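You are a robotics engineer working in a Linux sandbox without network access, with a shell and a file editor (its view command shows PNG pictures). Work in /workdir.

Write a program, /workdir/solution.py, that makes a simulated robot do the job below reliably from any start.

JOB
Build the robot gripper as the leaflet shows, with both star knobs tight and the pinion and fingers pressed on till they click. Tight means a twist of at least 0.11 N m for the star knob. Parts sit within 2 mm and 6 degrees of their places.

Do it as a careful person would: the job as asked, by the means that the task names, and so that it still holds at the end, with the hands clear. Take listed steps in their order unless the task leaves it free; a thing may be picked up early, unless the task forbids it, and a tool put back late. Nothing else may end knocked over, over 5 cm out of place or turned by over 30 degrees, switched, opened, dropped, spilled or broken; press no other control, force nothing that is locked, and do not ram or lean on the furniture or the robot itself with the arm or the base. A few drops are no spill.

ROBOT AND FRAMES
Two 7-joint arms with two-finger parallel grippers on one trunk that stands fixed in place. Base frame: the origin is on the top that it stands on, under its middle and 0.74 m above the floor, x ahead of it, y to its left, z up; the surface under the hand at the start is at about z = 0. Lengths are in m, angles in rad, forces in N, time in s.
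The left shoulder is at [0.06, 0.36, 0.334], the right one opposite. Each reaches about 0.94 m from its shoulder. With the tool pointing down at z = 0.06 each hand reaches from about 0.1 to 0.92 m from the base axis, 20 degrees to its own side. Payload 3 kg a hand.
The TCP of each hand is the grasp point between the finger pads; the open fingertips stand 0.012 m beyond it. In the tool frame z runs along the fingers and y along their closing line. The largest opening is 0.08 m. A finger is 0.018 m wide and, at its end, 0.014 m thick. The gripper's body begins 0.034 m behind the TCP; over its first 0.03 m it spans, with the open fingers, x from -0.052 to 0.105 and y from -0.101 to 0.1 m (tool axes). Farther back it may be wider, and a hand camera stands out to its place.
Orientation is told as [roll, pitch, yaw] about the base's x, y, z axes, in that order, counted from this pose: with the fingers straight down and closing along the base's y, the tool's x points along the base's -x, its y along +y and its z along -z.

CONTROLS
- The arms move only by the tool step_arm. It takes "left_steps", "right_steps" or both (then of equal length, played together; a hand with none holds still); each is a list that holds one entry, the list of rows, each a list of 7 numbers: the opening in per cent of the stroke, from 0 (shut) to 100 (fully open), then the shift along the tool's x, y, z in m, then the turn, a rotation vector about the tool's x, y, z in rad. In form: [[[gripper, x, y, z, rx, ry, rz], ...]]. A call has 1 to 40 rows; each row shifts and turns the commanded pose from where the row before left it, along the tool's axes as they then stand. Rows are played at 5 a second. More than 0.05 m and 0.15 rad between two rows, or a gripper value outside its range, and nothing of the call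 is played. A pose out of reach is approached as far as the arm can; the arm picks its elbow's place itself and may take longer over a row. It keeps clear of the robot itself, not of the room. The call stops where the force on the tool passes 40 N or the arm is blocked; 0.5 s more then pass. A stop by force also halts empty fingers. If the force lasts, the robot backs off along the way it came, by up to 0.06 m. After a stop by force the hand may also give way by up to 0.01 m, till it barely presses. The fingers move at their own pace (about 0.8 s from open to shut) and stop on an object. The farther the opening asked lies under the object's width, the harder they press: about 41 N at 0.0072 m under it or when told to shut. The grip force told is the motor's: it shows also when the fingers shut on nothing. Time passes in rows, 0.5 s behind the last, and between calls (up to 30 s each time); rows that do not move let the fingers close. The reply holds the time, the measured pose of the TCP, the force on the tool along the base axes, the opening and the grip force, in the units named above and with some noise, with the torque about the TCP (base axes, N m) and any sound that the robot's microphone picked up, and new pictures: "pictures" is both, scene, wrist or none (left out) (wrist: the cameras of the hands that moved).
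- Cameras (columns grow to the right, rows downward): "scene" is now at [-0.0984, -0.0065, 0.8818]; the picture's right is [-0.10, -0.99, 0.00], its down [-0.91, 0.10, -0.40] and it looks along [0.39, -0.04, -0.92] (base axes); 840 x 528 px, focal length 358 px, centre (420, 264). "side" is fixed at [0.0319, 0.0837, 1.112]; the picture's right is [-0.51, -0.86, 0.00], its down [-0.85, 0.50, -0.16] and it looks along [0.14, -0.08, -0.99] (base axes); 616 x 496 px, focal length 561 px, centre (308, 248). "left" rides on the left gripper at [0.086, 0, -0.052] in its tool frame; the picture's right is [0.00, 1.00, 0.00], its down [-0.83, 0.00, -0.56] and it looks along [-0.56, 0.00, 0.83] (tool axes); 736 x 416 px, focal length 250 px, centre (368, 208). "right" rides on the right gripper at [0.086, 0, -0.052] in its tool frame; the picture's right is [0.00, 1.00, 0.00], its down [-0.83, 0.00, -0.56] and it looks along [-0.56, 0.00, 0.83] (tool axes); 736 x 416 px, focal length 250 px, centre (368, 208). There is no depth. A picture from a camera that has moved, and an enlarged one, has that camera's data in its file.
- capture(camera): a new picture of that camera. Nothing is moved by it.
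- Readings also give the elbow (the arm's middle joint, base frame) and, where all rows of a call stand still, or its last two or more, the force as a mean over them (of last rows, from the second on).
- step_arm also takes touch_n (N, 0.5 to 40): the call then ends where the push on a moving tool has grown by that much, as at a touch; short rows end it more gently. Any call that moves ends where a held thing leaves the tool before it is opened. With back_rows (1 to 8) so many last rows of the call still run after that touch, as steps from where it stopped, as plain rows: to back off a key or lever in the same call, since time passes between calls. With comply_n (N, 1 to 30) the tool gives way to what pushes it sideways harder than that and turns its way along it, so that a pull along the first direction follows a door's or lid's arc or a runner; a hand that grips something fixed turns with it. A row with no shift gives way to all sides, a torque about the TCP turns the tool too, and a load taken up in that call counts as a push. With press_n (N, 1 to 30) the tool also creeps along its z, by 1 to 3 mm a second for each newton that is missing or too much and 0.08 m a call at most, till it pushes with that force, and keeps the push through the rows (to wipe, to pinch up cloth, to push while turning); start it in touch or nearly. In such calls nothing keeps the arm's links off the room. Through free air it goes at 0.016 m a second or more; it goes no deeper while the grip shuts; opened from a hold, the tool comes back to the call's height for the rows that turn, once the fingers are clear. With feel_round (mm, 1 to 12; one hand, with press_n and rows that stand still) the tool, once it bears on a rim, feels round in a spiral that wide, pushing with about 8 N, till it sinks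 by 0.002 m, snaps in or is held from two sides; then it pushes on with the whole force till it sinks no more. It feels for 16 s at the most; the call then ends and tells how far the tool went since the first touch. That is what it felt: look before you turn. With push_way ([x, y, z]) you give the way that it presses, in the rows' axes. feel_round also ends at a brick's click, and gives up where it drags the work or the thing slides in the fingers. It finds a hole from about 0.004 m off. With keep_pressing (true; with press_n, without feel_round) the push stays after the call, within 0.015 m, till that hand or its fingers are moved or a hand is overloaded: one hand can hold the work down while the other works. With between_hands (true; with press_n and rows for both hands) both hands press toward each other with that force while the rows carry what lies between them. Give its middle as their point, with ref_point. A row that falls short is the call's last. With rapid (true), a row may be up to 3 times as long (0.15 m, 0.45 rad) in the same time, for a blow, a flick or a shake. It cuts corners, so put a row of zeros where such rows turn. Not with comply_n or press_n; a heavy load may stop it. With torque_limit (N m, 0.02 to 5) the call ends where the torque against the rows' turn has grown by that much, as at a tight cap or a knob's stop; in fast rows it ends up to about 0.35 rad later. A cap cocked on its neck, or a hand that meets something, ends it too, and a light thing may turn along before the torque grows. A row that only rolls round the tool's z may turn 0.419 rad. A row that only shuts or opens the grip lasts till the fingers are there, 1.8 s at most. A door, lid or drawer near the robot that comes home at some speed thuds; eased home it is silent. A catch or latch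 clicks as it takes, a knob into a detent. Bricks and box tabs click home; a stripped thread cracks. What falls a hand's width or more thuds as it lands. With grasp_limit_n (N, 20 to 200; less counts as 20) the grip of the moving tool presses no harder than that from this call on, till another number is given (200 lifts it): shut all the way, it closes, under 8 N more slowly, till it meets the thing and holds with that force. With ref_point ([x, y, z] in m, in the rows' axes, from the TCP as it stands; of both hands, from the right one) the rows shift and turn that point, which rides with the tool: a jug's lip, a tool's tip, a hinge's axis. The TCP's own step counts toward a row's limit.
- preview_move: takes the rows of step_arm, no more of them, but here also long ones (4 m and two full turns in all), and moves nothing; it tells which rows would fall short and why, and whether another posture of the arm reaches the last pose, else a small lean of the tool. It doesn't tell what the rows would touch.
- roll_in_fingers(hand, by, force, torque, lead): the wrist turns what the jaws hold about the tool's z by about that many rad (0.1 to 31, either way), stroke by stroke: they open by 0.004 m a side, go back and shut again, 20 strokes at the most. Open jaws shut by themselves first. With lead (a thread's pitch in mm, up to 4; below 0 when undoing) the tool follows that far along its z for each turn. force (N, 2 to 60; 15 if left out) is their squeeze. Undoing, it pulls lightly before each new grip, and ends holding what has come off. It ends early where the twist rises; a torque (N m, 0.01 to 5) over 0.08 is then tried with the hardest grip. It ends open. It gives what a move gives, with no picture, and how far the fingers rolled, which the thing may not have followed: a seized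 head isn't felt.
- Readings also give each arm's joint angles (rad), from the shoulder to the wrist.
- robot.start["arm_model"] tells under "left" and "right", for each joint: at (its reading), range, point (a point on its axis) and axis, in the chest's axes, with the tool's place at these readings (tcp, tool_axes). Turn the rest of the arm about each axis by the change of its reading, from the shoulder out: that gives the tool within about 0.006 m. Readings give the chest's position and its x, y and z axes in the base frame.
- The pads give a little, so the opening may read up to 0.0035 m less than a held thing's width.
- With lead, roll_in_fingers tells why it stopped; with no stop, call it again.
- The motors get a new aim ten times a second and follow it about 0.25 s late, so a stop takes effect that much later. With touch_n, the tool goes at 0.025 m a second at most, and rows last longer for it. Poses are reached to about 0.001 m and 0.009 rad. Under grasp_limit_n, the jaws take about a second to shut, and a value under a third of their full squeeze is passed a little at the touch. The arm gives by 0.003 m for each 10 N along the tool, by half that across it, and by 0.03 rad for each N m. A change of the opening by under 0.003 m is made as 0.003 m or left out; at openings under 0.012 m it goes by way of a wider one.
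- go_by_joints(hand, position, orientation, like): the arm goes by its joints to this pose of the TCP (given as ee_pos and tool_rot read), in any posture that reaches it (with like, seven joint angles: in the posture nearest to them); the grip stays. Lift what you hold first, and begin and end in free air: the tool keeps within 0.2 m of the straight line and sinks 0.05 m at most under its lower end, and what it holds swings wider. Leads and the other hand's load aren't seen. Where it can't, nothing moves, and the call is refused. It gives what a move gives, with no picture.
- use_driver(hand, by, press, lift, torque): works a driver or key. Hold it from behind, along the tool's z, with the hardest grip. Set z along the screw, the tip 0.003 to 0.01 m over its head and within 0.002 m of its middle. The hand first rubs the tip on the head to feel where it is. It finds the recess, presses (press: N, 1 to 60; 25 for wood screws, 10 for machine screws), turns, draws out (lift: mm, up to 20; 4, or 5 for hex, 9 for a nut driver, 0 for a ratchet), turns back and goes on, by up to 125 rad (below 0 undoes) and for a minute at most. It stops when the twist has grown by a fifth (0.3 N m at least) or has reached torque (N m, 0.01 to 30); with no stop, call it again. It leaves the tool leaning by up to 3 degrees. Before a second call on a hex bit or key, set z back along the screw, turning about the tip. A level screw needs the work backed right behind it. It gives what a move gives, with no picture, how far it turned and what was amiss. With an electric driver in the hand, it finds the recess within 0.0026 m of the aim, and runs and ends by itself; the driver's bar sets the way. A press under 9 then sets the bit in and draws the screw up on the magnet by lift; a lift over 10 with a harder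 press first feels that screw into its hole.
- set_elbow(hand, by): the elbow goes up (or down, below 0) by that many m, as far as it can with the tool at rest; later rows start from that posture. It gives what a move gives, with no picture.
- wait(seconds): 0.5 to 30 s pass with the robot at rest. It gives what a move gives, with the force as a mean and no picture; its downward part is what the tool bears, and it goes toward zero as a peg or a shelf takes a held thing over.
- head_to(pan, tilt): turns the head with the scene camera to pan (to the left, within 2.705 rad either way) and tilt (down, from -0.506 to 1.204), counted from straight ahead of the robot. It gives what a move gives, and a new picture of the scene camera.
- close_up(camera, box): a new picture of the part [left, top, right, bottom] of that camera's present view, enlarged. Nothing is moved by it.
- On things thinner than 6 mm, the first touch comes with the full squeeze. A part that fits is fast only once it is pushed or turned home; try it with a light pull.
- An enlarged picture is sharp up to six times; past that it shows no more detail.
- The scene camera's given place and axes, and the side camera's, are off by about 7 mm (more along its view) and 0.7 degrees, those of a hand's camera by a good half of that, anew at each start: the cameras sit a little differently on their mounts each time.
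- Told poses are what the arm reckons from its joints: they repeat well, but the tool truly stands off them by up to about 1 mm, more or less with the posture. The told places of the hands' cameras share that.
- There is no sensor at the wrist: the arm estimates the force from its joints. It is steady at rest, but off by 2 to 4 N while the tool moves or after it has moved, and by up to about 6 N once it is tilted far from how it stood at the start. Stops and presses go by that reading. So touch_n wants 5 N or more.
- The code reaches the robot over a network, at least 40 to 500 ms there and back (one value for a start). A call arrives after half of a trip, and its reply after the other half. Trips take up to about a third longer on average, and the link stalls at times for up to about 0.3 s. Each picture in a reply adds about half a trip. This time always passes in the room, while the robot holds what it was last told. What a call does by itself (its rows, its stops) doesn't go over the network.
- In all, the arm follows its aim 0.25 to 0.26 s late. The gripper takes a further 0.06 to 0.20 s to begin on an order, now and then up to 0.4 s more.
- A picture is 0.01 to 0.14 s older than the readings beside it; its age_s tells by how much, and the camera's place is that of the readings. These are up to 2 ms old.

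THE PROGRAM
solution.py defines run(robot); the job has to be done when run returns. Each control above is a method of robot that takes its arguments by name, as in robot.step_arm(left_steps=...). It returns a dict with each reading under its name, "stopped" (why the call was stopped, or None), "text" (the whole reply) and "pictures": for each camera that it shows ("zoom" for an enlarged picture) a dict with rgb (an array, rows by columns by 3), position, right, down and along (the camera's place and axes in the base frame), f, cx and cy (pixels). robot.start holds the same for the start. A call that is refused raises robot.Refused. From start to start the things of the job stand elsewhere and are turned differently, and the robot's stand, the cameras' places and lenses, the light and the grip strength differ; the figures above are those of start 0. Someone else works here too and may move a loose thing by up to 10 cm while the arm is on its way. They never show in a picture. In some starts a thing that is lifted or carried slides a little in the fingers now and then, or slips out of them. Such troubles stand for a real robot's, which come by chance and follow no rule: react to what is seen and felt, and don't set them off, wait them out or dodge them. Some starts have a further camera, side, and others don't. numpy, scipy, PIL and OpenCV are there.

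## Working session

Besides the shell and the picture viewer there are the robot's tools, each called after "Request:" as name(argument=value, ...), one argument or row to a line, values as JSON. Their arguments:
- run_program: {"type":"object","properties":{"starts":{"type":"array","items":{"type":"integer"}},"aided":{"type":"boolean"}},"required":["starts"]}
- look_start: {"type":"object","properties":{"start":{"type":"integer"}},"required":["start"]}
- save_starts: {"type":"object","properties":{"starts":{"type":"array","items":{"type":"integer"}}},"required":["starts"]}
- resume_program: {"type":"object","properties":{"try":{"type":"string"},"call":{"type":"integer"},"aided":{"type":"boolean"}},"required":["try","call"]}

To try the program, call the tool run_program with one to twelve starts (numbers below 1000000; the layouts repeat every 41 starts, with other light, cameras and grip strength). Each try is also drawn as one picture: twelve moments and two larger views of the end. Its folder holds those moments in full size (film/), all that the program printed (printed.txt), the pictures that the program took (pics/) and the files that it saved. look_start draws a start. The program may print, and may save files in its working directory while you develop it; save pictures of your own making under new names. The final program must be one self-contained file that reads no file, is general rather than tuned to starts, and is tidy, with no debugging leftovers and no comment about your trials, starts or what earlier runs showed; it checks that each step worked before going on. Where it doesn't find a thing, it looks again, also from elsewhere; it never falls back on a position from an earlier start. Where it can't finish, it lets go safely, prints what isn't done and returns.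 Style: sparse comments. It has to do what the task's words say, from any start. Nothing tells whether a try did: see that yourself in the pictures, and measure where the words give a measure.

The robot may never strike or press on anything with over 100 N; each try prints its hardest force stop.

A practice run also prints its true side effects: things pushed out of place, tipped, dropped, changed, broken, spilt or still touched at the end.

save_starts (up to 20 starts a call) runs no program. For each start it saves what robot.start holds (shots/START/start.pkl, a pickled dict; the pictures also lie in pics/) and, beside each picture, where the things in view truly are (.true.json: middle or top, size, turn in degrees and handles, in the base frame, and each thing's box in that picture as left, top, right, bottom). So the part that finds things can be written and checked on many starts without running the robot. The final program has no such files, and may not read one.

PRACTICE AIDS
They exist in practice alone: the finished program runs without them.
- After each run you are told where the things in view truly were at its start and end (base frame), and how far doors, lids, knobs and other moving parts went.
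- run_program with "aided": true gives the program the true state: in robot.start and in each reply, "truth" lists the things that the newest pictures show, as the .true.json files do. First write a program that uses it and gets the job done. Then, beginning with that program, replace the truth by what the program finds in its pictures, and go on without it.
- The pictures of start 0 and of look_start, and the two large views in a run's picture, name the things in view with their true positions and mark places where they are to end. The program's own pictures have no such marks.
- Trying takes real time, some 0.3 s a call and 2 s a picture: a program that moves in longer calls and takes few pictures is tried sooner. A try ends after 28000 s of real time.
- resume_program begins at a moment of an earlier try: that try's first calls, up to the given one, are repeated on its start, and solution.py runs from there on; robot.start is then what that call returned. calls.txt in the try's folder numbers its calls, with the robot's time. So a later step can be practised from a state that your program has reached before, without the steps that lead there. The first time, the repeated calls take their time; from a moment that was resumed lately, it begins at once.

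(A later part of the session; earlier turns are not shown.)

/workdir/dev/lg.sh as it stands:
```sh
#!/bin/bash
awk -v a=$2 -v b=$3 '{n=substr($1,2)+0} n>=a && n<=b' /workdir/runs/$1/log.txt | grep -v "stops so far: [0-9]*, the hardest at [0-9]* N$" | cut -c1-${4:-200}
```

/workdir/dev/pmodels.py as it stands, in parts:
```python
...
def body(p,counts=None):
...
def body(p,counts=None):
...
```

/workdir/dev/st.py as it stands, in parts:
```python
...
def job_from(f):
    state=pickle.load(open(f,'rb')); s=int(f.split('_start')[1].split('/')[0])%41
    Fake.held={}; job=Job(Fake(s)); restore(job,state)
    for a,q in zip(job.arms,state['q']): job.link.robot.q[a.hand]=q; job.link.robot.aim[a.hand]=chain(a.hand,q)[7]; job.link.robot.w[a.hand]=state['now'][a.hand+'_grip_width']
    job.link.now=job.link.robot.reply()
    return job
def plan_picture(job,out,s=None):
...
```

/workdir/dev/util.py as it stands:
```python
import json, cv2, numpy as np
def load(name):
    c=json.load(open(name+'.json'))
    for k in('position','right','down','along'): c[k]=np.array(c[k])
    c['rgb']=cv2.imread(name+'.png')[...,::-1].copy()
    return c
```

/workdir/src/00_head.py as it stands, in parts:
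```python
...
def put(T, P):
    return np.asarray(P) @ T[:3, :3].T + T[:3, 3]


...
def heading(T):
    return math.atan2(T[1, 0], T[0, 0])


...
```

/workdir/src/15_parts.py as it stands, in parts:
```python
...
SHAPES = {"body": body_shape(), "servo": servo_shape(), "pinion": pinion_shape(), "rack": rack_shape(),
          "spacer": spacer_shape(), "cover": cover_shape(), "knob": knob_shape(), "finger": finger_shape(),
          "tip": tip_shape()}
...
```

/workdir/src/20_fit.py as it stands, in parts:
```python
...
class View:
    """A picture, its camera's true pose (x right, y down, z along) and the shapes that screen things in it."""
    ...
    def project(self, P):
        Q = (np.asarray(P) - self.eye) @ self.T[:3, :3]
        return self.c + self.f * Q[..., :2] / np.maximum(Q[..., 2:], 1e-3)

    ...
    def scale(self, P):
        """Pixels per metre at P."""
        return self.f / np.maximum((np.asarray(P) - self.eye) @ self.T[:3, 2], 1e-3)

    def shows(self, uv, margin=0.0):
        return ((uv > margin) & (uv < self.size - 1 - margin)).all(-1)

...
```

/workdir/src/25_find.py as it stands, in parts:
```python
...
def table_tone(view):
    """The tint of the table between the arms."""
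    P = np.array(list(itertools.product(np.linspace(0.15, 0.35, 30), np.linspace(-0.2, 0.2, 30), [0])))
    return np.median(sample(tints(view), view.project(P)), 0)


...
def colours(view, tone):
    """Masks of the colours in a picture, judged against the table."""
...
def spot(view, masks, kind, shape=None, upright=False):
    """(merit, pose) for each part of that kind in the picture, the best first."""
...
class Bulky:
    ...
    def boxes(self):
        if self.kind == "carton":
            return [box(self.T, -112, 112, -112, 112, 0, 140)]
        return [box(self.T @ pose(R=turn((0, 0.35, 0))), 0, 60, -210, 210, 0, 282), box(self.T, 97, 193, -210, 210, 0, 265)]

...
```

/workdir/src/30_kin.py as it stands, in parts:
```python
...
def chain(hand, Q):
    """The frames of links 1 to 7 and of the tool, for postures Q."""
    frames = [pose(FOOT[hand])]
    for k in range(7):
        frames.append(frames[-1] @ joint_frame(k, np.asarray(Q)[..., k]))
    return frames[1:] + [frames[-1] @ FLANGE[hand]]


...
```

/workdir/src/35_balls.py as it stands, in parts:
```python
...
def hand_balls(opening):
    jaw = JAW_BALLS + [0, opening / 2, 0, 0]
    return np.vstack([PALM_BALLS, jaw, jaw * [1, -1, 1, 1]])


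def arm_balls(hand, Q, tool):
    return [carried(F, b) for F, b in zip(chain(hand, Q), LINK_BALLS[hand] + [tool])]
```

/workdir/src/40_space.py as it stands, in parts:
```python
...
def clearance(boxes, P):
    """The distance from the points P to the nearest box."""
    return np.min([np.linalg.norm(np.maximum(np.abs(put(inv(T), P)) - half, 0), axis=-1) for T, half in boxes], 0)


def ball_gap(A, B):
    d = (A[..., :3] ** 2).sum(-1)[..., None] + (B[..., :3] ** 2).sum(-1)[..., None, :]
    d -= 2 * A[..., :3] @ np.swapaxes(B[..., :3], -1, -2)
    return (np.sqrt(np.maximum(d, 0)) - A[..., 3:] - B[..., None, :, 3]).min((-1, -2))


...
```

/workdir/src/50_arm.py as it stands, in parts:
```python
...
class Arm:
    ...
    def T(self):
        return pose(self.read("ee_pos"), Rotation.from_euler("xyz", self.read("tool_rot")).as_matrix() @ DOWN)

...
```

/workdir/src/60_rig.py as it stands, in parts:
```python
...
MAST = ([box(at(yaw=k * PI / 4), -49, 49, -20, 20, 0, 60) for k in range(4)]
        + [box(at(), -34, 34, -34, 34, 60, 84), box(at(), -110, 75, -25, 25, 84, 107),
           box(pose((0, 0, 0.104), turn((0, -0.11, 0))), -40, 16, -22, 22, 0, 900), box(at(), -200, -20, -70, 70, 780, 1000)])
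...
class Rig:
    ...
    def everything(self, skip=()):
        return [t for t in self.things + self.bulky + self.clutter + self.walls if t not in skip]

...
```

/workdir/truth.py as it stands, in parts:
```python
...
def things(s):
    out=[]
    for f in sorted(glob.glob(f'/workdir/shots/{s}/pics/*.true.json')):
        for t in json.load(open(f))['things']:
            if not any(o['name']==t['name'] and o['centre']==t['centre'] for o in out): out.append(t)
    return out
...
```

```bash
cd /workdir; cat src/30_kin.py; cat src/35_balls.py | cut -c1-170; cat dev/st.py
```

```text
# ---------------------------------------------------------------- the arms

DH = [(0, 0.334, 0), (0, 0, -PI / 2), (0, 0.316, PI / 2), (0.0825, 0, PI / 2),
      (-0.0825, 0.384, -PI / 2), (0, 0, PI / 2), (0.088, 0, PI / 2)]
FLANGE = {"left": at(z=207.2, yaw=-3 * PI / 4), "right": at(z=207.2, yaw=3 * PI / 4)}
FOOT = {"left": np.array([0.06, 0.36, 0.0]), "right": np.array([0.06, -0.36, 0.0])}
SIGN = {"left": np.array([-1, 1, -1, -1, -1, -1, -1]), "right": np.array([1, 1, 1, -1, 1, -1, 1])}
ZERO = {"left": np.array([0, 0, 0, 0, 0, PI, -PI / 4]), "right": np.array([0, 0, 0, 0, 0, PI, PI / 4])}
LOW = np.array([-2.862, -1.728, -2.862, -3.037, -2.862, 0.018, -2.862])
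HIGH = np.array([2.862, 1.728, 2.862, -0.105, 2.862, 3.717, 2.862])
FULL_STROKE = 3.2


def joint_frame(k, q):
    a, d, alpha = DH[k]
    c, s, ca, sa = np.cos(q), np.sin(q), math.cos(alpha), math.sin(alpha)
    T = np.zeros(np.shape(q) + (4, 4))
    T[..., 0, 0], T[..., 0, 1], T[..., 0, 3] = c, -s, a
    T[..., 1, 0], T[..., 1, 1], T[..., 1, 2], T[..., 1, 3] = s * ca, c * ca, -sa, -sa * d
    T[..., 2, 0], T[..., 2, 1], T[..., 2, 2], T[..., 2, 3] = s * sa, c * sa, ca, ca * d
    T[..., 3, 3] = 1
    return T


def chain(hand, Q):
    """The frames of links 1 to 7 and of the tool, for postures Q."""
    frames = [pose(FOOT[hand])]
    for k in range(7):
        frames.append(frames[-1] @ joint_frame(k, np.asarray(Q)[..., k]))
    return frames[1:] + [frames[-1] @ FLANGE[hand]]


def postures(hand, T, q7=np.linspace(-2.8, 2.8, 113), margin=0.03):
    """All postures that reach the tool pose T, one family member for each angle of the last joint."""
    T6 = T @ inv(FLANGE[hand]) @ np.linalg.inv(joint_frame(6, q7))
    w = T6[:, :3, 3] - FOOT[hand] - [0, 0, DH[0][1]]
    upper, fore = math.hypot(0.316, 0.0825), math.hypot(0.384, 0.0825)
    with np.errstate(invalid="ignore"):
        q4 = np.arccos((upper ** 2 + fore ** 2 - (w ** 2).sum(1)) / (2 * upper * fore))
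        q4 -= PI + math.atan2(0.0825, 0.316) + math.atan2(0.0825, 0.384)
        # The shoulder as seen from links 5 and 6.
        sx = 0.0825 - 0.0825 * np.cos(q4) - 0.316 * np.sin(q4)
        sz = -0.384 - 0.316 * np.cos(q4) + 0.0825 * np.sin(q4)
        v = -np.einsum("nji,nj->ni", T6[:, :3, :3], w)
        q5 = np.arcsin(v[:, 2] / sx)
    found = []
    for a5 in (q5, wrap(PI - q5)):
        q6 = (np.arctan2(sz, sx * np.cos(a5)) - np.arctan2(v[:, 1], v[:, 0]) + 1) % (2 * PI) - 1
        R3 = (T6[:, :3, :3] @ np.swapaxes(joint_frame(3, q4) @ joint_frame(4, a5) @ joint_frame(5, q6), 1, 2)[:, :3, :3])
        for s in (1, -1):
            q1 = np.arctan2(s * R3[:, 1, 2], s * R3[:, 0, 2])
            q3 = np.arctan2(s * R3[:, 2, 1], -s * R3[:, 2, 0])
            found.append(np.c_[q1, s * np.arccos(np.clip(R3[:, 2, 2], -1, 1)), q3, q4, a5, q6, q7])
    Q = np.vstack(found)
    return Q[((Q > LOW + margin) & (Q < HIGH - margin)).all(1)]


def apart(hand, a, b):
    """How far the joints stand apart in two postures, at the most."""
    return np.linalg.norm((np.array(chain(hand, a)) - chain(hand, b))[:, :3, 3], axis=1).max()


def nearest(hand, T, q):
    """The posture for T that is most like q, in a list that is empty if there is none."""
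    family = postures(hand, T)
    return list(family[np.argsort(np.linalg.norm(family - q, axis=1))[:1]])



def beads(n, a, b, r):
    return [(*p, r) for p in np.linspace(a, b, n)]


LINKS = [np.array(b) * MM for b in (
    beads(3, (0, 0, -170), (0, 0, -60), 58) + beads(2, (0, 0, 0), (0, -70, 0), 61),
    beads(2, (0, 0, 0), (0, 0, 70), 61) + beads(3, (0, -60, 0), (0, -170, 0), 59),
    beads(2, (0, 0, -100), (30, 20, -50), 60) + beads(2, (82, 0, 0), (82, 55, 0), 58),
    beads(2, (0, 0, 0), (0, 0, 55), 58) + beads(2, (-55, 50, 20), (-82, 100, 0), 60),
    beads(2, (0, 0, -225), (0, 35, -185), 57) + beads(4, (0, 72, -145), (0, 92, -50), 38)
    + beads(2, (0, 25, 0), (0, 75, 0), 56),
    beads(2, (0, 0, 5), (44, 8, 8), 53) + beads(2, (88, -12, 0), (88, 36, 0), 48),
    [(0, 0, 75, 48), (42, 42, 82, 32), (-42, -42, 82, 32)])]
LINK_BALLS = {"right": LINKS,
              "left": [b * ([1, 1, -1, 1] if k % 2 else [1, -1, 1, 1]) for k, b in enumerate(LINKS)]}
PALM_BALLS = np.array(beads(11, (0, -84, -52), (0, 84, -52), 19) + beads(8, (0, -80, -76), (0, 80, -76), 24)
                      + beads(6, (0, -74, -98), (0, 74, -98), 29)
                      + beads(2, (-41, 0, -55), (-41, 0, -74), 19) + [(92, 0, -70, 23), (62, 0, -92, 22), (38, 0, -104, 22)]) * MM
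JAW_BALLS = np.array([(x, y, 8, 4) for x in (-5.3, 0, 5.3) for y in (3.8, 10.2)]
                     + [(-2.5, 7.5, 0, 7.5), (2.5, 7.5, 0, 7.5), (0, 15, -11, 9.5), (0, 19, -25, 11)]) * MM
# The room that the robot keeps free around each arm's foot.
BASE_BALLS = {hand: np.array([(62, y, z, 99) for z in (20, 65, 107)] + [(-10, y, 40, 110)]) * MM
              for hand, y in zip(HANDS, (354.5, -354.5))}


def carried(T, balls):
    """Balls (x, y, z, r) that ride with the frames T, in the base frame."""
    P = balls[:, :3] @ np.swapaxes(T[..., :3, :3], -1, -2) + T[..., None, :3, 3]
    return np.concatenate([P, np.broadcast_to(balls[:, 3:], P.shape[:-1] + (1,))], -1)


def hand_balls(opening):
    jaw = JAW_BALLS + [0, opening / 2, 0, 0]
    return np.vstack([PALM_BALLS, jaw, jaw * [1, -1, 1, 1]])


def arm_balls(hand, Q, tool):
    return [carried(F, b) for F, b in zip(chain(hand, Q), LINK_BALLS[hand] + [tool])]
from diag import *
src=open('/workdir/dev/hooks.py').read()
exec(src[src.index('def restore'):src.index('STATE = None')])
def job_from(f):
    state=pickle.load(open(f,'rb')); s=int(f.split('_start')[1].split('/')[0])%41
    Fake.held={}; job=Job(Fake(s)); restore(job,state)
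    for a,q in zip(job.arms,state['q']): job.link.robot.q[a.hand]=q; job.link.robot.aim[a.hand]=chain(a.hand,q)[7]; job.link.robot.w[a.hand]=state['now'][a.hand+'_grip_width']
    job.link.now=job.link.robot.reply()
    return job
def plan_picture(job,out,s=None):
    k=900; im=np.full((int(0.9*k),int(1.6*k),3),255,np.uint8)
    px=lambda P: np.c_[(0.75-P[:,1])*k,(0.75-P[:,0])*k].astype(np.int32)
    def poly(boxes,col,name=None):
        for T,h in boxes:
            C=put(T,np.array(list(itertools.product(*[(-a,a) for a in h]))))
            cv2.polylines(im,[cv2.convexHull(px(C))],True,col,1)
        if name: cv2.putText(im,name,tuple(px(C[:1])[0].tolist()),0,0.4,col,1)
    poly(MAST,(0,0,0))
    for h in HANDS:
        for b in BASE_BALLS[h]: cv2.circle(im,tuple(px(b[None,:3])[0].tolist()),int(b[3]*k),(150,150,150),1)
    for t in job.everything(): poly(t.boxes(),(0,0,255) if t.kind=='clutter' else (255,0,0) if t in job.bulky else (0,130,0),t.kind+(f"{t.size[2]*1000:.0f}" if t.kind=='clutter' else f"{t.merit:.1f}" if getattr(t,'merit',1)<1 else ''))
    cv2.imwrite(out,im)
def explain(job,kind):
    for t in job.loose(kind):
        for a in job.arms:
            print(kind,np.round(t.middle,3),a.hand,[why(job,a,t,lifted(G,max(MM-pad_height(G,g.width),0)),g.width) for g in FITS[kind].grips for k in range(0,SPINS.get(kind,1),max(SPINS.get(kind,1)//6,1)) for G in [t.T@at(yaw=2*PI*k/SPINS.get(kind,1))@g.T]])
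            from collections import Counter
            print('   regrips',Counter(why(job,a,t,lifted(G,max(MM-pad_height(G,g.width),0)),g.width) for g in regrips(kind,t.T) for k in range(SPINS.get(kind,1) if kind=='cover' else 1) for G in [t.T@at(yaw=PI*k)@g.T]).most_common(8))
if __name__=='__main__':
    job=job_from(sys.argv[1]); plan_picture(job,sys.argv[3] if len(sys.argv)>3 else '/workdir/v/p.png'); explain(job,sys.argv[2])
```

```bash
cd /workdir/dev; cat > t51.py <<'E'
from st import *
job=job_from('/workdir/runs/036_start214/c0219_trouble.state')
L,R=job.arms
a=np.array([1.1,0.61,-0.87,-2.59,-1.11,2.3,-0.13]); b=np.array([1.43,1.5,-1.47,-2.66,-2.12,3.49,0.11])
print(job.body.T[:3,3],heading(job.body.T), 'right q',R.q.round(2),R.T[:3,3])
other=arm_balls('right',R.q,hand_balls(0.028))
for k in np.linspace(0,1,11):
    q=a+(b-a)*k; links=arm_balls('left',q,hand_balls(0.075)); T=chain('left',q)[7]
    out=[]
    for t in job.everything():
        g=[float((clearance(t.boxes(),B[:,:3])-B[:,3]).min()) for B in links]; out.append((round(min(g)*1000),t.kind,int(np.argmin(g))))
    g=[float((clearance(MAST,B[:,:3])-B[:,3]).min()) for B in links]; out.append((round(min(g)*1000),'mast',int(np.argmin(g))))
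    g=[float(ball_gap(B,np.vstack(other))) for B in links]; out.append((round(min(g)*1000),'arm',int(np.argmin(g))))
    g=[float((B[:,2]-B[:,3]).min()) for B in links[1:]]; out.append((round(min(g)*1000),'floor',1+int(np.argmin(g))))
    print(round(k,1),T[:3,3].round(3),T[:3,2].round(2),'elbow',chain('left',q)[3][:3,3].round(2),sorted(out)[:3])
for t in job.bulky+job.walls+job.clutter: print(t.kind,t.T[:3,3].round(3),round(heading(t.T),2),getattr(t,'size',''))
st=pickle.load(open('/workdir/runs/036_start214/c0219_trouble.state','rb'))
for t in things(214%41):
    if t['name'] not in NAMES: print(t['name'],t['centre'],t['size'],t['yaw'])
plan_picture(job,'/workdir/v/p.png')
E
python t51.py 2>&1 | cut -c1-220
```

```text
[ 0.239  0.061 -0.001] -1.5641696154851643 right q [ 0.94 -0.04  0.17 -2.73  0.02  2.68 -0.76] [ 0.24  -0.002  0.139]
0.0 [0.433 0.256 0.081] [ 0.06 -0.94 -0.34] elbow [0.22 0.53 0.56] [(14, 'floor', 7), (48, 'leaflet', 5), (77, 'clutter', 5)]
0.1 [0.44  0.243 0.072] [ 0.14 -0.93 -0.34] elbow [0.22 0.55 0.54] [(6, 'floor', 7), (59, 'leaflet', 5), (75, 'clutter', 5)]
0.2 [0.442 0.23  0.066] [ 0.2  -0.92 -0.34] elbow [0.22 0.57 0.52] [(3, 'floor', 7), (66, 'leaflet', 4), (81, 'clutter', 5)]
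0.3 [0.442 0.218 0.063] [ 0.25 -0.9  -0.35] elbow [0.22 0.58 0.5 ] [(4, 'floor', 7), (71, 'leaflet', 4), (89, 'leaflet', 7)]
0.4 [0.438 0.206 0.064] [ 0.28 -0.89 -0.37] elbow [0.22 0.6  0.48] [(10, 'floor', 7), (73, 'leaflet', 4), (80, 'leaflet', 7)]
0.5 [0.43  0.195 0.068] [ 0.3  -0.88 -0.38] elbow [0.22 0.61 0.46] [(20, 'floor', 7), (74, 'leaflet', 7), (76, 'leaflet', 4)]
0.6 [0.42  0.184 0.077] [ 0.29 -0.87 -0.4 ] elbow [0.22 0.63 0.44] [(36, 'floor', 7), (72, 'leaflet', 7), (79, 'leaflet', 4)]
0.7 [0.408 0.174 0.091] [ 0.27 -0.87 -0.41] elbow [0.21 0.64 0.42] [(56, 'floor', 7), (75, 'leaflet', 7), (78, 'body', 7)]
0.8 [0.393 0.166 0.109] [ 0.23 -0.88 -0.41] elbow [0.2  0.65 0.39] [(74, 'body', 7), (78, 'floor', 7), (85, 'leaflet', 7)]
0.9 [0.376 0.161 0.132] [ 0.18 -0.9  -0.4 ] elbow [0.19 0.66 0.37] [(85, 'body', 7), (86, 'arm', 7), (91, 'leaflet', 4)]
1.0 [0.359 0.159 0.158] [ 0.12 -0.92 -0.38] elbow [0.19 0.66 0.35] [(69, 'arm', 7), (96, 'leaflet', 4), (97, 'body', 7)]
carton [ 0.407 -0.512  0.   ] -0.14 
leaflet [ 0.482 -0.091  0.   ] 0.02 
leaflet [0.462 0.705 0.   ] -0.01 
clutter [ 0.907 -0.002  0.   ] 0.0 [0.5 3.  1.2]
clutter [0.19  0.459 0.   ] 0.72 [0.023 0.02  0.016]
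clutter [0.189 0.519 0.   ] 0.72 [0.02  0.02  0.016]
clutter [0.25  0.459 0.   ] 0.72 [0.022 0.022 0.017]
clutter [0.25  0.518 0.   ] 0.72 [0.02  0.02  0.016]
clutter [0.19  0.594 0.   ] 0.73 [0.022 0.024 0.018]
clutter [0.261 0.582 0.   ] 1.51 [0.057 0.032 0.025]
clutter [0.352 0.575 0.   ] 0.09 [0.071 0.07  0.056]
clutter [0.273 0.716 0.   ] 1.56 [0.13  0.071 0.057]
clutter [0.19  0.817 0.   ] 0.71 [0.02  0.023 0.016]
clutter [0.193 0.896 0.   ] 1.52 [0.03  0.023 0.018]
clutter [0.193 0.95  0.   ] 1.52 [0.032 0.023 0.018]
clutter [ 0.374 -0.234  0.   ] 1.57 [0.072 0.072 0.012]
leaflet [0.577, -0.082, 0.133] [0.42, 0.193, 0.265] -89.0
thumb nut [0.25, 0.46, 0.007] [0.02, 0.02, 0.013] -90.0
```

View /workdir/runs/036_start200/s0022_see_body.jpg

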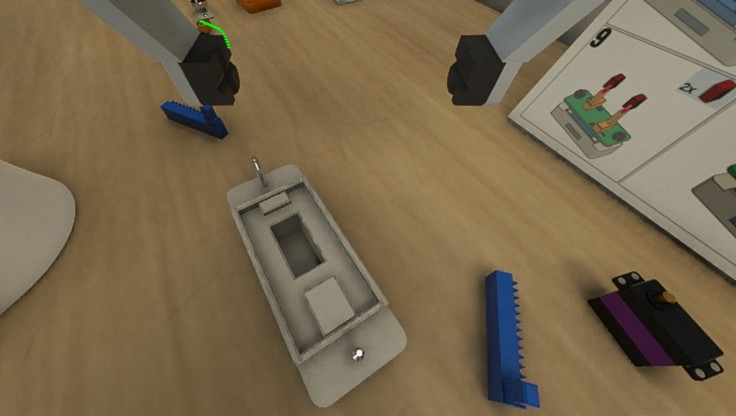

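View /workdir/runs/036_start214/film/06_458s.png

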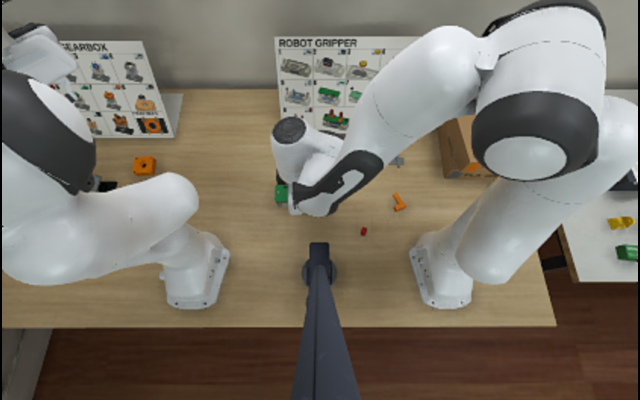

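```bash
cd /workdir; dev/lg.sh 036_start231 240 1249 170 | grep -v "rows\|swing\|refit\|      >" | head -120
```

```text
[240 t470] identify body left [np.float64(0.58)] [-0.2 -0.2 -0.2] up [0. 0. 1.] z -0.3
[240 t470]   member spacer 0.64 [  -0.5    0.    -0.5    0.     0.  2356.2]
[240 t470] ## fitting a spacer
[240 t470] search spacer None
[335 t595] TROUBLE Trouble('no spacer is to be seen') 
[336 t595] search spacer None
[348 t609]   seen spacer 0.41 [0.392 0.661 0.006] up [0.998 0.065 0.   ] 53
[350 t609]   shift spacer 91 119 3 [np.float64(19.1), np.float64(19.0), np.float64(19.2), np.float64(19.0), np.float64(19.0)]
[353 t623] identify spacer left [np.float64(0.12)] [-2.8 -7.7  0. ] up [0.998 0.065 0.   ] z 6.0
[353 t623] TROUBLE Lost("the spacer isn't where it was") 
[354 t623] search spacer None
[446 t747] TROUBLE Trouble('no spacer is to be seen') 
[447 t747] search spacer None
[540 t868] TROUBLE Trouble('no spacer is to be seen') 
[541 t868] search spacer None
[633 t989] TROUBLE Trouble('no spacer is to be seen') 
[634 t989] search spacer None
[651 t1003]   seen spacer 0.33 [0.078 0.264 0.006] up [0.998 0.065 0.   ] -133
[653 t1003]   shift spacer 91 0 0 []
[653 t1003] TROUBLE Lost('no hand gets to the spacer') 
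[654 t1003] search spacer None
[746 t1136] TROUBLE Trouble('no spacer is to be seen') 
[747 t1136] search spacer None
[759 t1151]   seen spacer 0.34 [0.407 0.654 0.006] up [0.998 0.065 0.   ] -126
[761 t1151]   shift spacer 91 120 5 [np.float64(20.9), np.float64(20.6), np.float64(20.9), np.float64(20.5), np.float64(21.9)]
[764 t1162] identify spacer left [np.float64(0.11)] [-6.2  9.1 -0. ] up [0.998 0.065 0.   ] z 6.0
[764 t1162] TROUBLE Lost("the spacer isn't where it was") 
[765 t1162] search spacer None
[857 t1283] TROUBLE Trouble('no spacer is to be seen') 
[858 t1283] search spacer None
[950 t1405] TROUBLE Trouble('no spacer is to be seen') 
[951 t1405] search spacer None
[1044 t1526] TROUBLE Trouble('no spacer is to be seen') 
[1045 t1526] search spacer None
[1057 t1541]   seen spacer 0.38 [0.396 0.649 0.009] up [0. 0. 1.] 0
[1059 t1541]   shift spacer 170 126 5 [np.float64(4.6), np.float64(4.8), np.float64(4.7), np.float64(4.7), np.float64(4.7)]
[1062 t1556] identify spacer left [np.float64(0.11), np.float64(0.29), np.float64(0.18)] [-71.5  71.1  -2.8] up [0.998 0.065 0.   ] z 6.0
[1063 t1556]   shift spacer 91 0 0 []
[1063 t1556] TROUBLE Lost('no hand gets to the spacer') 
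[1063 t1556] search spacer [0.325 0.72  0.   ]
[1152 t1691] TROUBLE Trouble('no spacer is to be seen') 
[1153 t1691] search spacer None
[1246 t1814] TROUBLE Trouble('no spacer is to be seen') 
```

View /workdir/runs/036_start231/film.png

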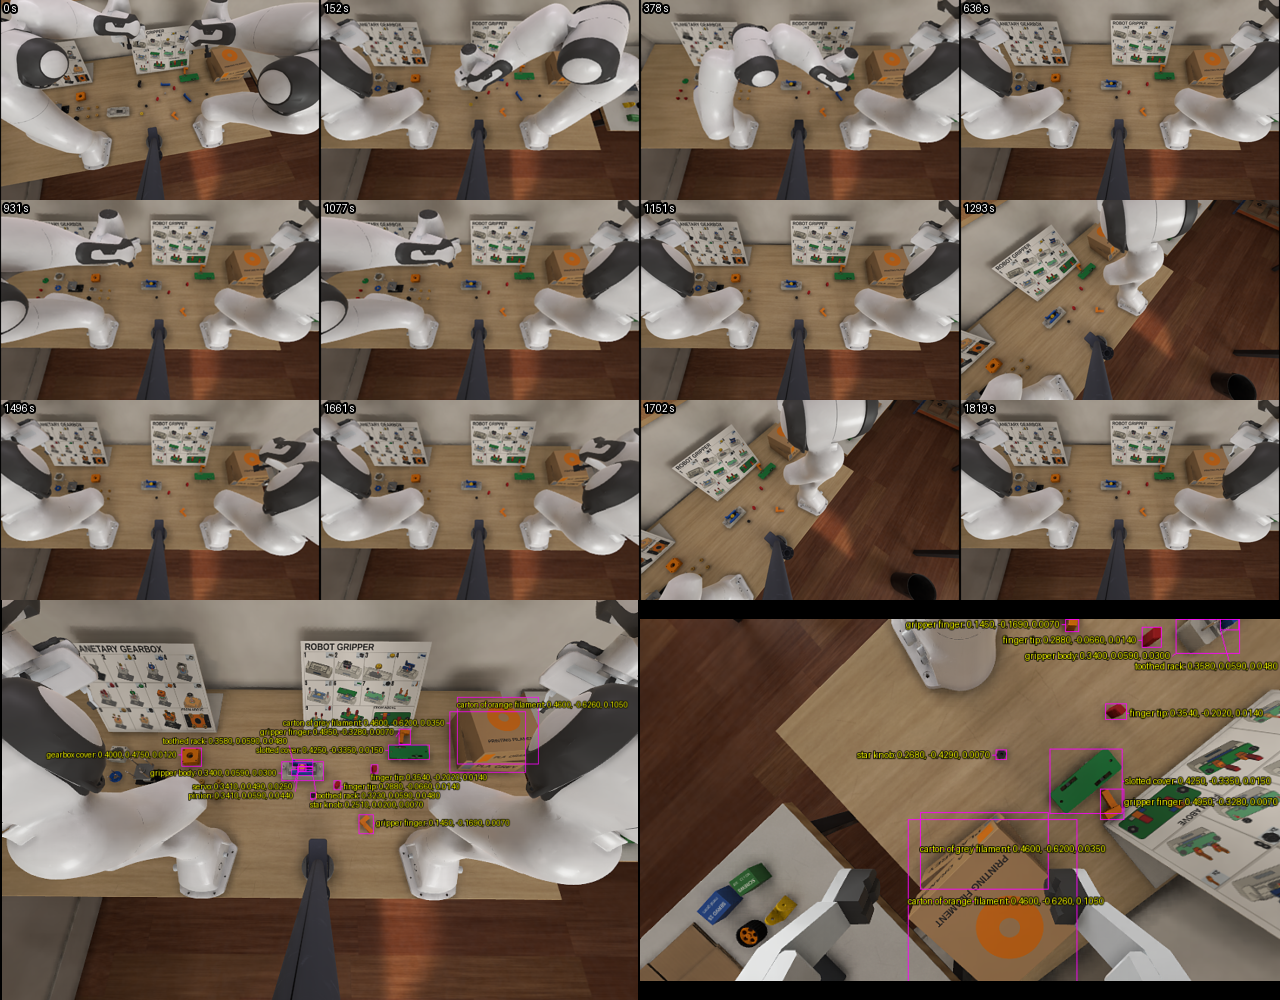

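```bash
cd /workdir; ls -d runs/*start26 runs/*start149 runs/*start67 2>/dev/null; for d in runs/*start26 runs/*start149; do echo $d; grep -h "seen spacer\|identify spacer" $d/log.txt 2>/dev/null| head -8 | cut -c1-150; done; dev/lg.sh 036_start231 0 30 170 | grep "seen\|bulky"; ls runs/036_start231/pics | head -50 | grep png | tr '\n' ' '; ls shots/26/pics; grep -l spacer shots/26/pics/*.true.json
```

```text
runs/015_start149
runs/016_start26
runs/024_start26
runs/016_start26
[8 t9]   seen spacer 0.76 [ 0.32  -0.136  0.009] up [0. 0. 1.] 0
[13 t9]   seen spacer 0.39 [ 0.237 -0.305  0.006] up [0.998 0.065 0.   ] -52
[14 t9]   seen spacer 0.37 [0.297 0.366 0.006] up [0.998 0.065 0.   ] -85
[14 t9]   seen spacer 0.33 [0.296 0.425 0.006] up [0.998 0.065 0.   ] -44
[15 t9]   seen spacer 0.38 [ 0.264 -0.429  0.006] up [0.998 0.065 0.   ] 54
runs/024_start26
[8 t9]   seen spacer 0.75 [ 0.32  -0.136  0.009] up [0. 0. 1.] 0
[14 t9]   seen spacer 0.39 [0.298 0.424 0.006] up [0.998 0.065 0.   ] 126
[14 t9]   seen spacer 0.35 [0.299 0.364 0.006] up [0.998 0.065 0.   ] -90
[15 t9]   seen spacer 0.37 [ 0.265 -0.428  0.006] up [0.998 0.065 0.   ] 54
[143 t236] identify spacer right [np.float64(0.82), np.float64(0.8)] [ 0.5 -0.9 -0. ] up [0. 0. 1.] z -0.5
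[165 t278] identify spacer left [np.float64(0.22)] [ 4.7 -6.6  0. ] up [0.998 0.065 0.   ] z 6.0
[173 t295] identify spacer right [np.float64(0.21)] [ 2.7 -6.8  0. ] up [0.998 0.065 0.   ] z 6.0
[213 t340]   seen spacer 0.67 [ 0.076 -0.001  0.009] up [0. 0. 1.] 0
runs/015_start149
[9 t13] bulky carton True 1.2 [ 0.461 -0.626] -3
[9 t13] bulky leaflet False 0.98 [0.51  0.611] 1
[9 t13] bulky leaflet True 0.84 [ 0.534 -0.143] 0
[9 t13]   seen body 0.63 [0.24  0.217 0.029] up [0. 0. 1.] 85
[9 t13]   seen cover 0.76 [ 0.428 -0.335  0.014] up [0. 0. 1.] 90
[10 t13]   seen servo 0.74 [0.437 0.05  0.02 ] up [0. 0. 1.] -20
[10 t13]   seen pinion 0.7 [0.207 0.064 0.004] up [-0. -0.  1.] -165
[10 t13]   seen rack 0.56 [ 0.401 -0.142  0.018] up [0. 0. 1.] 81
[10 t13]   seen spacer 0.65 [ 0.329 -0.126  0.009] up [0. 0. 1.] 0
[10 t13]   seen knob 0.74 [0.256 0.025 0.007] up [0. 0. 1.] 15
[10 t13]   seen finger 0.51 [ 0.148 -0.165  0.007] up [-0.994  0.    -0.113] 41
[10 t13]   seen tip 0.74 [ 0.359 -0.2    0.014] up [0. 0. 1.] 97
[10 t13]   seen tip 0.68 [ 0.293 -0.063  0.014] up [0. 0. 1.] 54
[11 t13]   seen rack 0.6 [ 0.264 -0.277  0.018] up [0. 0. 1.] 30
[11 t13]   seen finger 0.6 [ 0.5   -0.329  0.007] up [-0.994  0.    -0.113] -11
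[12 t13]   seen pinion 0.73 [0.207 0.064 0.004] up [-0. -0.  1.] -165
[12 t13]   seen knob 0.75 [0.256 0.025 0.007] up [0. 0. 1.] 15
[12 t13]   seen finger 0.68 [ 0.148 -0.165  0.007] up [-0.994  0.    -0.113] 41
[13 t13]   seen servo 0.75 [0.437 0.05  0.02 ] up [0. 0. 1.] -20
[14 t13]   seen rack 0.6 [ 0.264 -0.277  0.018] up [0. 0. 1.] 30
[17 t13]   seen servo 0.36 [ 0.149 -0.775  0.017] up [ 0.275  0.    -0.961] 65
[17 t13]   seen knob 0.74 [ 0.272 -0.426  0.007] up [-0. -0.  1.] -125
000_left.png 000_right.png 000_scene.png 000_side.png 001_scene.png 008_scene.png 009_left.png 010_right.png 011_zoom.png 013_zoom.png 014_zoom.png 016_zoom.png 017_zoom.png 019_zoom.png 020_zoom.png 022_zoom.png 023_zoom.png 028_zoom.png 031_zoom.png 040_zoom.png 047_zoom.png 048_zoom.png 055_zoom.png 058_zoom.png 060_zoom.png 000_left.json
000_left.png
000_left.true.json
000_right.json
000_right.png
000_right.true.json
000_scene.json
000_scene.png
000_scene.true.json
000_side.json
000_side.png
000_side.true.json
shots/26/pics/000_left.true.json
shots/26/pics/000_right.true.json
shots/26/pics/000_scene.true.json
shots/26/pics/000_side.true.json
```

```bash
cd /workdir/dev; cat > t52.py <<'E'
from lib import *
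import json, glob, sys
from PIL import Image
d='/workdir/runs/036_start231/pics/'
P=np.array([0.076,-0.001,0.009]); ims=[]
def load(f):
    j=json.load(open(f[:-4]+'.json')); j={k:(np.array(v) if isinstance(v,list) else v) for k,v in j.items()}; j['rgb']=np.array(Image.open(f).convert('RGB')); return j
fs=sorted(glob.glob(d+'*.png'),key=lambda f:int(f.split('/')[-1].split('_')[0]))
tone=table_tone(View(load(d+'008_scene.png')))
for f in fs:
    n=int(f.split('/')[-1].split('_')[0])
    if n>360: break
    p=load(f); v=View(p); uv=v.project(P)
    if v.shows(uv,3) and (P-v.eye)@v.T[:3,2]>0 and v.eye[2]<0.7:
        px=float(v.scale(P)); r=int(0.05*px)
        s=[(round(m,2),put(T,SHAPES['spacer'].middle).round(3)) for m,T in spot(v,colours(v,tone),'spacer')]
        print(f.split('/')[-1],v.eye.round(2),uv.round(),round(px/1000,2),s[:3])
        im=np.pad(p['rgb'],((r,r),(r,r),(0,0)))[int(uv[1]):int(uv[1])+2*r,int(uv[0]):int(uv[0])+2*r]
        im=cv2.resize(im,(200,200))[...,::-1].copy(); cv2.putText(im,f.split('/')[-1][:-4],(2,14),0,0.5,(0,255,255),1); ims.append(im)
ims=ims[:24]; ims+=[0*ims[0]]*(-len(ims)%6)
cv2.imwrite('/workdir/v/p.png',np.vstack([np.hstack(ims[k:k+6]) for k in range(0,len(ims),6)]))
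E
python t52.py 2>&1 | cut -c1-200 | head -40
```

```text
028_zoom.png [0.29 0.24 0.19] [473. 359.] 0.86 []
055_zoom.png [0.24 0.31 0.13] [233. 373.] 0.96 [(np.float64(0.73), array([ 0.324, -0.123,  0.009]))]
058_zoom.png [0.24 0.31 0.06] [241. 361.] 0.9 []
060_zoom.png [0.24 0.31 0.06] [241. 360.] 0.89 []
096_right.png [ 0.13 -0.8   0.19] [693.  77.] 0.52 []
118_zoom.png [ 0.38 -0.    0.24] [677. 288.] 1.27 [(np.float64(0.21), array([0.53 , 0.07 , 0.006]))]
120_right.png [ 0.43 -0.05  0.29] [701.  99.] 0.94 [(np.float64(0.7), array([0.297, 0.51 , 0.006])), (np.float64(0.53), array([0.299, 0.852, 0.005])), (np.float64(0.53), array([0.376, 0.901, 0.006]))]
129_left.png [0.51 0.14 0.1 ] [212. 297.] 0.66 [(np.float64(0.77), array([ 0.325, -0.127,  0.01 ]))]
157_left.png [0.34 0.14 0.19] [ 87. 219.] 1.07 []
196_zoom.png [0.39 0.13 0.12] [199. 398.] 1.25 []
241_left.png [0.32 0.12 0.2 ] [ 98. 195.] 1.1 []
278_zoom.png [0.4  0.19 0.13] [103. 410.] 1.45 []
315_left.png [0.29 0.15 0.29] [104.  64.] 1.02 [(np.float64(0.66), array([ 0.064, -0.007,  0.006]))]
328_right.png [0.12 0.02 0.29] [417.  10.] 1.12 [(np.float64(0.6), array([ 0.074, -0.001,  0.009])), (np.float64(0.59), array([0.358, 0.887, 0.009]))]
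334_left.png [ 0.12 -0.02  0.29] [320.  13.] 1.12 [(np.float64(0.6), array([0.073, 0.   , 0.009]))]
343_left.png [0.4  0.3  0.29] [168. 263.] 0.62 []
347_left.png [ 0.45 -0.11  0.29] [ 34. 132.] 0.88 []
351_left.png [ 0.45 -0.29  0.29] [462. 312.] 0.52 []
```

View /workdir/v/p.png

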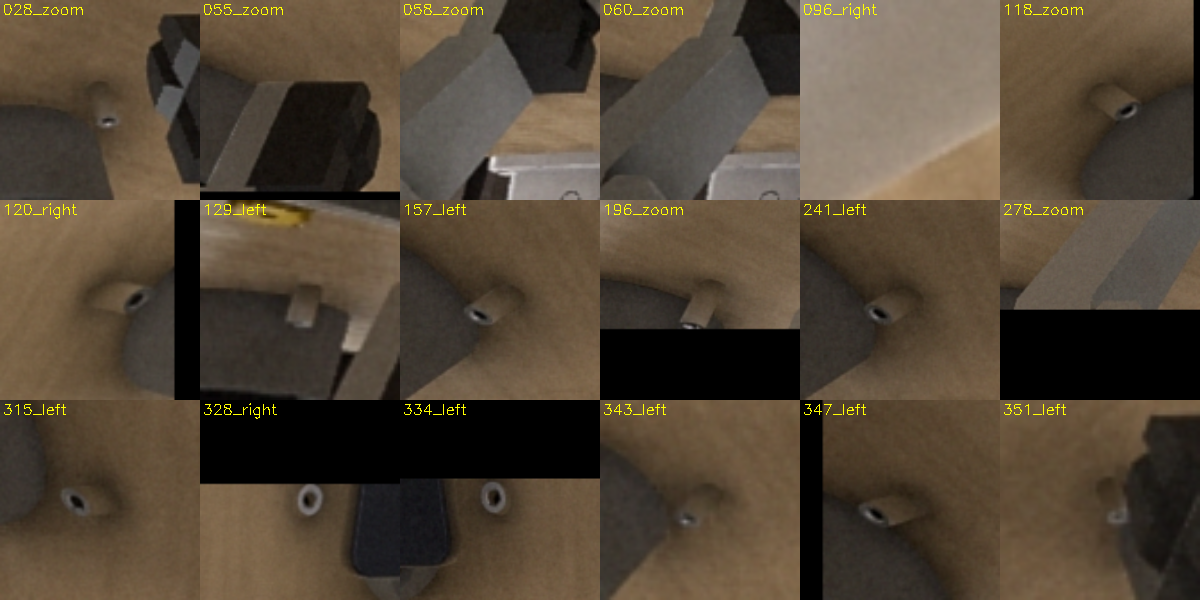

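```bash
cd /workdir; for s in 201 214 233; do grep -h "site \|shift body" runs/036_start$s/log.txt | cut -c1-150; echo; done; grep -h "passed its limit" runs/036_start204/log.txt | head -3 | cut -c1-250; dev/lg.sh 036_start204 40 62 200 | head -40; dev/lg.sh 036_start239 462 480 180 | grep -v rows| head -30
```

```text
[28 t58] site [ 0.277 -0.094  0.031] -1.83 5.6
[28 t58]   shift body 270 232 32 [np.float64(7.7), np.float64(8.5), np.float64(9.9), np.float64(8.6), np.float64(8.6)]
[41 t110] site [ 0.24  -0.04   0.031] -1.57 2.7657651486942565
[249 t432]   shift body 270 271 11 [np.float64(2.2), np.float64(2.3), np.float64(2.6), np.float64(2.7), np.float64(3.0)]

[27 t61] site [0.243 0.012 0.031] -1.38 5.6
[27 t61]   shift body 270 206 31 [np.float64(4.6), np.float64(5.0), np.float64(7.6), np.float64(7.8), np.float64(7.1)]
[40 t121] site [0.24  0.06  0.031] -1.57 2.705910282712124
[220 t443]   shift body 270 274 6 [np.float64(4.1), np.float64(3.5), np.float64(4.4), np.float64(3.7), np.float64(3.7)]

[27 t52] site [0.304 0.157 0.031] 1.28 5.6
[27 t52]   shift body 270 188 41 []
[331 t534]   shift body 270 253 4 [np.float64(3.2), np.float64(3.6), np.float64(3.6), np.float64(3.7), np.float64(3.7)]

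[102 t191]       > step_arm {'press_n': 30} stops so far: 1, the hardest at 65 N | stopped in row 3 (left hand): the force on the tool passed its limit at 65 N (the readings are from after the stop); the commanded pose is now the measured one
[40 t90] identify body right [np.float64(0.77), np.float64(0.67)] [0.3 0.4 0.3] up [0. 0. 1.] z 0.2
[41 t94]    rows 13 miss [-0.1  0.5 -0.   1.6 -3.2 -1.5] F [-0.7 -0.6 -0.9] w 0.068
[42 t94]   low 0.75 [-0.3 -0.2  0.   0.   0.   0.1] joint [-0.1 -0.1 -0.1  0.   0.   0.7]
[43 t96]    rows 2 miss [-0.1  0.5 -0.1 -0.4 -3.2 -1.5] F [-1.1 -0.2 -0.7] w 0.0556
[44 t96]   shut body 0.0556 0.73 [-0.   0.6  0.   0.   0.   2.1] hold [-0.2 -0.  -0.4 -0.7  6.   1.4]
[45 t98]    rows 3 miss [ 0.5 -0.3 -0.2 -0.4 -3.2 -1.5] F [-0.9 -0.7 -4.8] w 0.0556
[46 t100]    swing right [ 1.13  0.27  0.07 -2.53  1.27  3.21 -0.01] miss 0.025 0.4 
[47 t103]    swing right [ 0.54  0.4   0.39 -2.33  0.06  2.9   0.05] miss 0.01 0.5 
[48 t105]       > step_arm {'touch_n': 10} stopped in row 7 (right hand): the held thing left the tool; the commanded pose is now the measured one
[48 t105]    rows 12 miss [ -6.5   0.1 -24.3   4.8   0.8   0.2] F [ 1.5 -1.1 -2.4] w 0.0
[48 t105] TROUBLE Lost('the body slipped out of the right hand') 
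[49 t106]    rows 2 miss [ 0.3 -0.2  0.   0.   0.   0. ] F [ 1.5 -1.2 -2.6] w 0.008
[49 t106] search body [0.38 0.1  0.  ]
[50 t108]    swing right [ 0.62  0.12  0.33 -2.18 -0.05  2.29  0.2 ] miss 0.01 0.2 
[51 t110]    rows 2 miss [-0.1 -0.3  0.2  2.  -2.  -0.2] F [ 1.   1.2 -2.7] w 0.0796
[52 t110]   seen body 0.63 [0.386 0.1   0.029] up [0. 0. 1.] 89
[52 t110]   seen body 0.37 [0.319 0.692 0.029] up [0. 0. 1.] -87
[53 t110]   seen body 0.65 [0.386 0.1   0.029] up [0. 0. 1.] 88
[54 t110]   seen body 0.66 [0.386 0.1   0.029] up [0. 0. 1.] 88
[54 t110] site [0.386 0.1   0.029] 1.54 0.7938943876006738
[54 t110]   views left 0.0
[55 t120]    swing right [-0.05 -0.17  0.17 -2.26 -0.03  1.85  0.5 ] miss 0.024 0.4 
[56 t123]    swing right [-0.7  -0.45  0.   -2.35  0.    1.4   0.8 ] miss 0.025 1.1 
[57 t125]    swing left [-0.2   0.06 -0.42 -2.59  0.05  2.65 -1.45] miss 0.068 0.7 
[58 t125] identify body left [np.float64(0.44)] [-5.2  0.3  0.2] up [0. 0. 1.] z -1.1
[59 t127]    swing left [-0.41  0.07 -0.24 -2.57  0.03  2.64 -0.95] miss 0.081 0.2 
[61 t131]    swing left [-0.56 -0.07 -0.16 -2.75 -0.03  2.68  1.65] miss 0.017 0.5 
[463 t1248]    swing right [ 0.2   0.08  0.76 -2.68 -2.6   3.61  2.3 ] miss 0.087 0.7 
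[463 t1248] REFUSED go_by_joints it found no way there; nothing moved
[464 t1251] REFUSED go_by_joints it found no way there; nothing moved
[465 t1254] REFUSED go_by_joints it found no way there; nothing moved
[466 t1257] REFUSED go_by_joints it found no way there; nothing moved
[467 t1260] REFUSED go_by_joints it found no way there; nothing moved
[468 t1263] REFUSED go_by_joints it found no way there; nothing moved
[469 t1266] REFUSED go_by_joints it found no way there; nothing moved
[470 t1268] REFUSED go_by_joints it found no way there; nothing moved
[471 t1271] TROUBLE Trouble('the right arm finds no free way') 
[472 t1271] REFUSED go_by_joints it found no way there; nothing moved
[473 t1275] REFUSED go_by_joints it found no way there; nothing moved
[474 t1277]       > step_arm {} right hand out of reach, approached as far as the arm can: row 6 (row 6: joint 6, 7 at its end (1 is at the shoulder); short by 0.007 m and 0.035 ra
[474 t1277] REFUSED go_by_joints it found no way there; nothing moved
[476 t1281]    swing right [ 1.06  0.38  0.21 -2.44 -0.31  3.09  1.3 ] miss 0.003 0.7 
[478 t1288]       > step_arm {'touch_n': 6} stopped in row 10 (right hand): the force on the tool changed by as much as was asked; the commanded pose now lies on the row's line, as
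[478 t1288]   put finger [-0.1  0.7  0.7 -0.4 -0.1  4.2] height -0.6 [-1.2  1.   0.4]
[480 t1290]   shift finger 298 494 5 [np.float64(3.8), np.float64(3.9), np.float64(3.9), np.float64(3.8), np.float64(3.8)]
```

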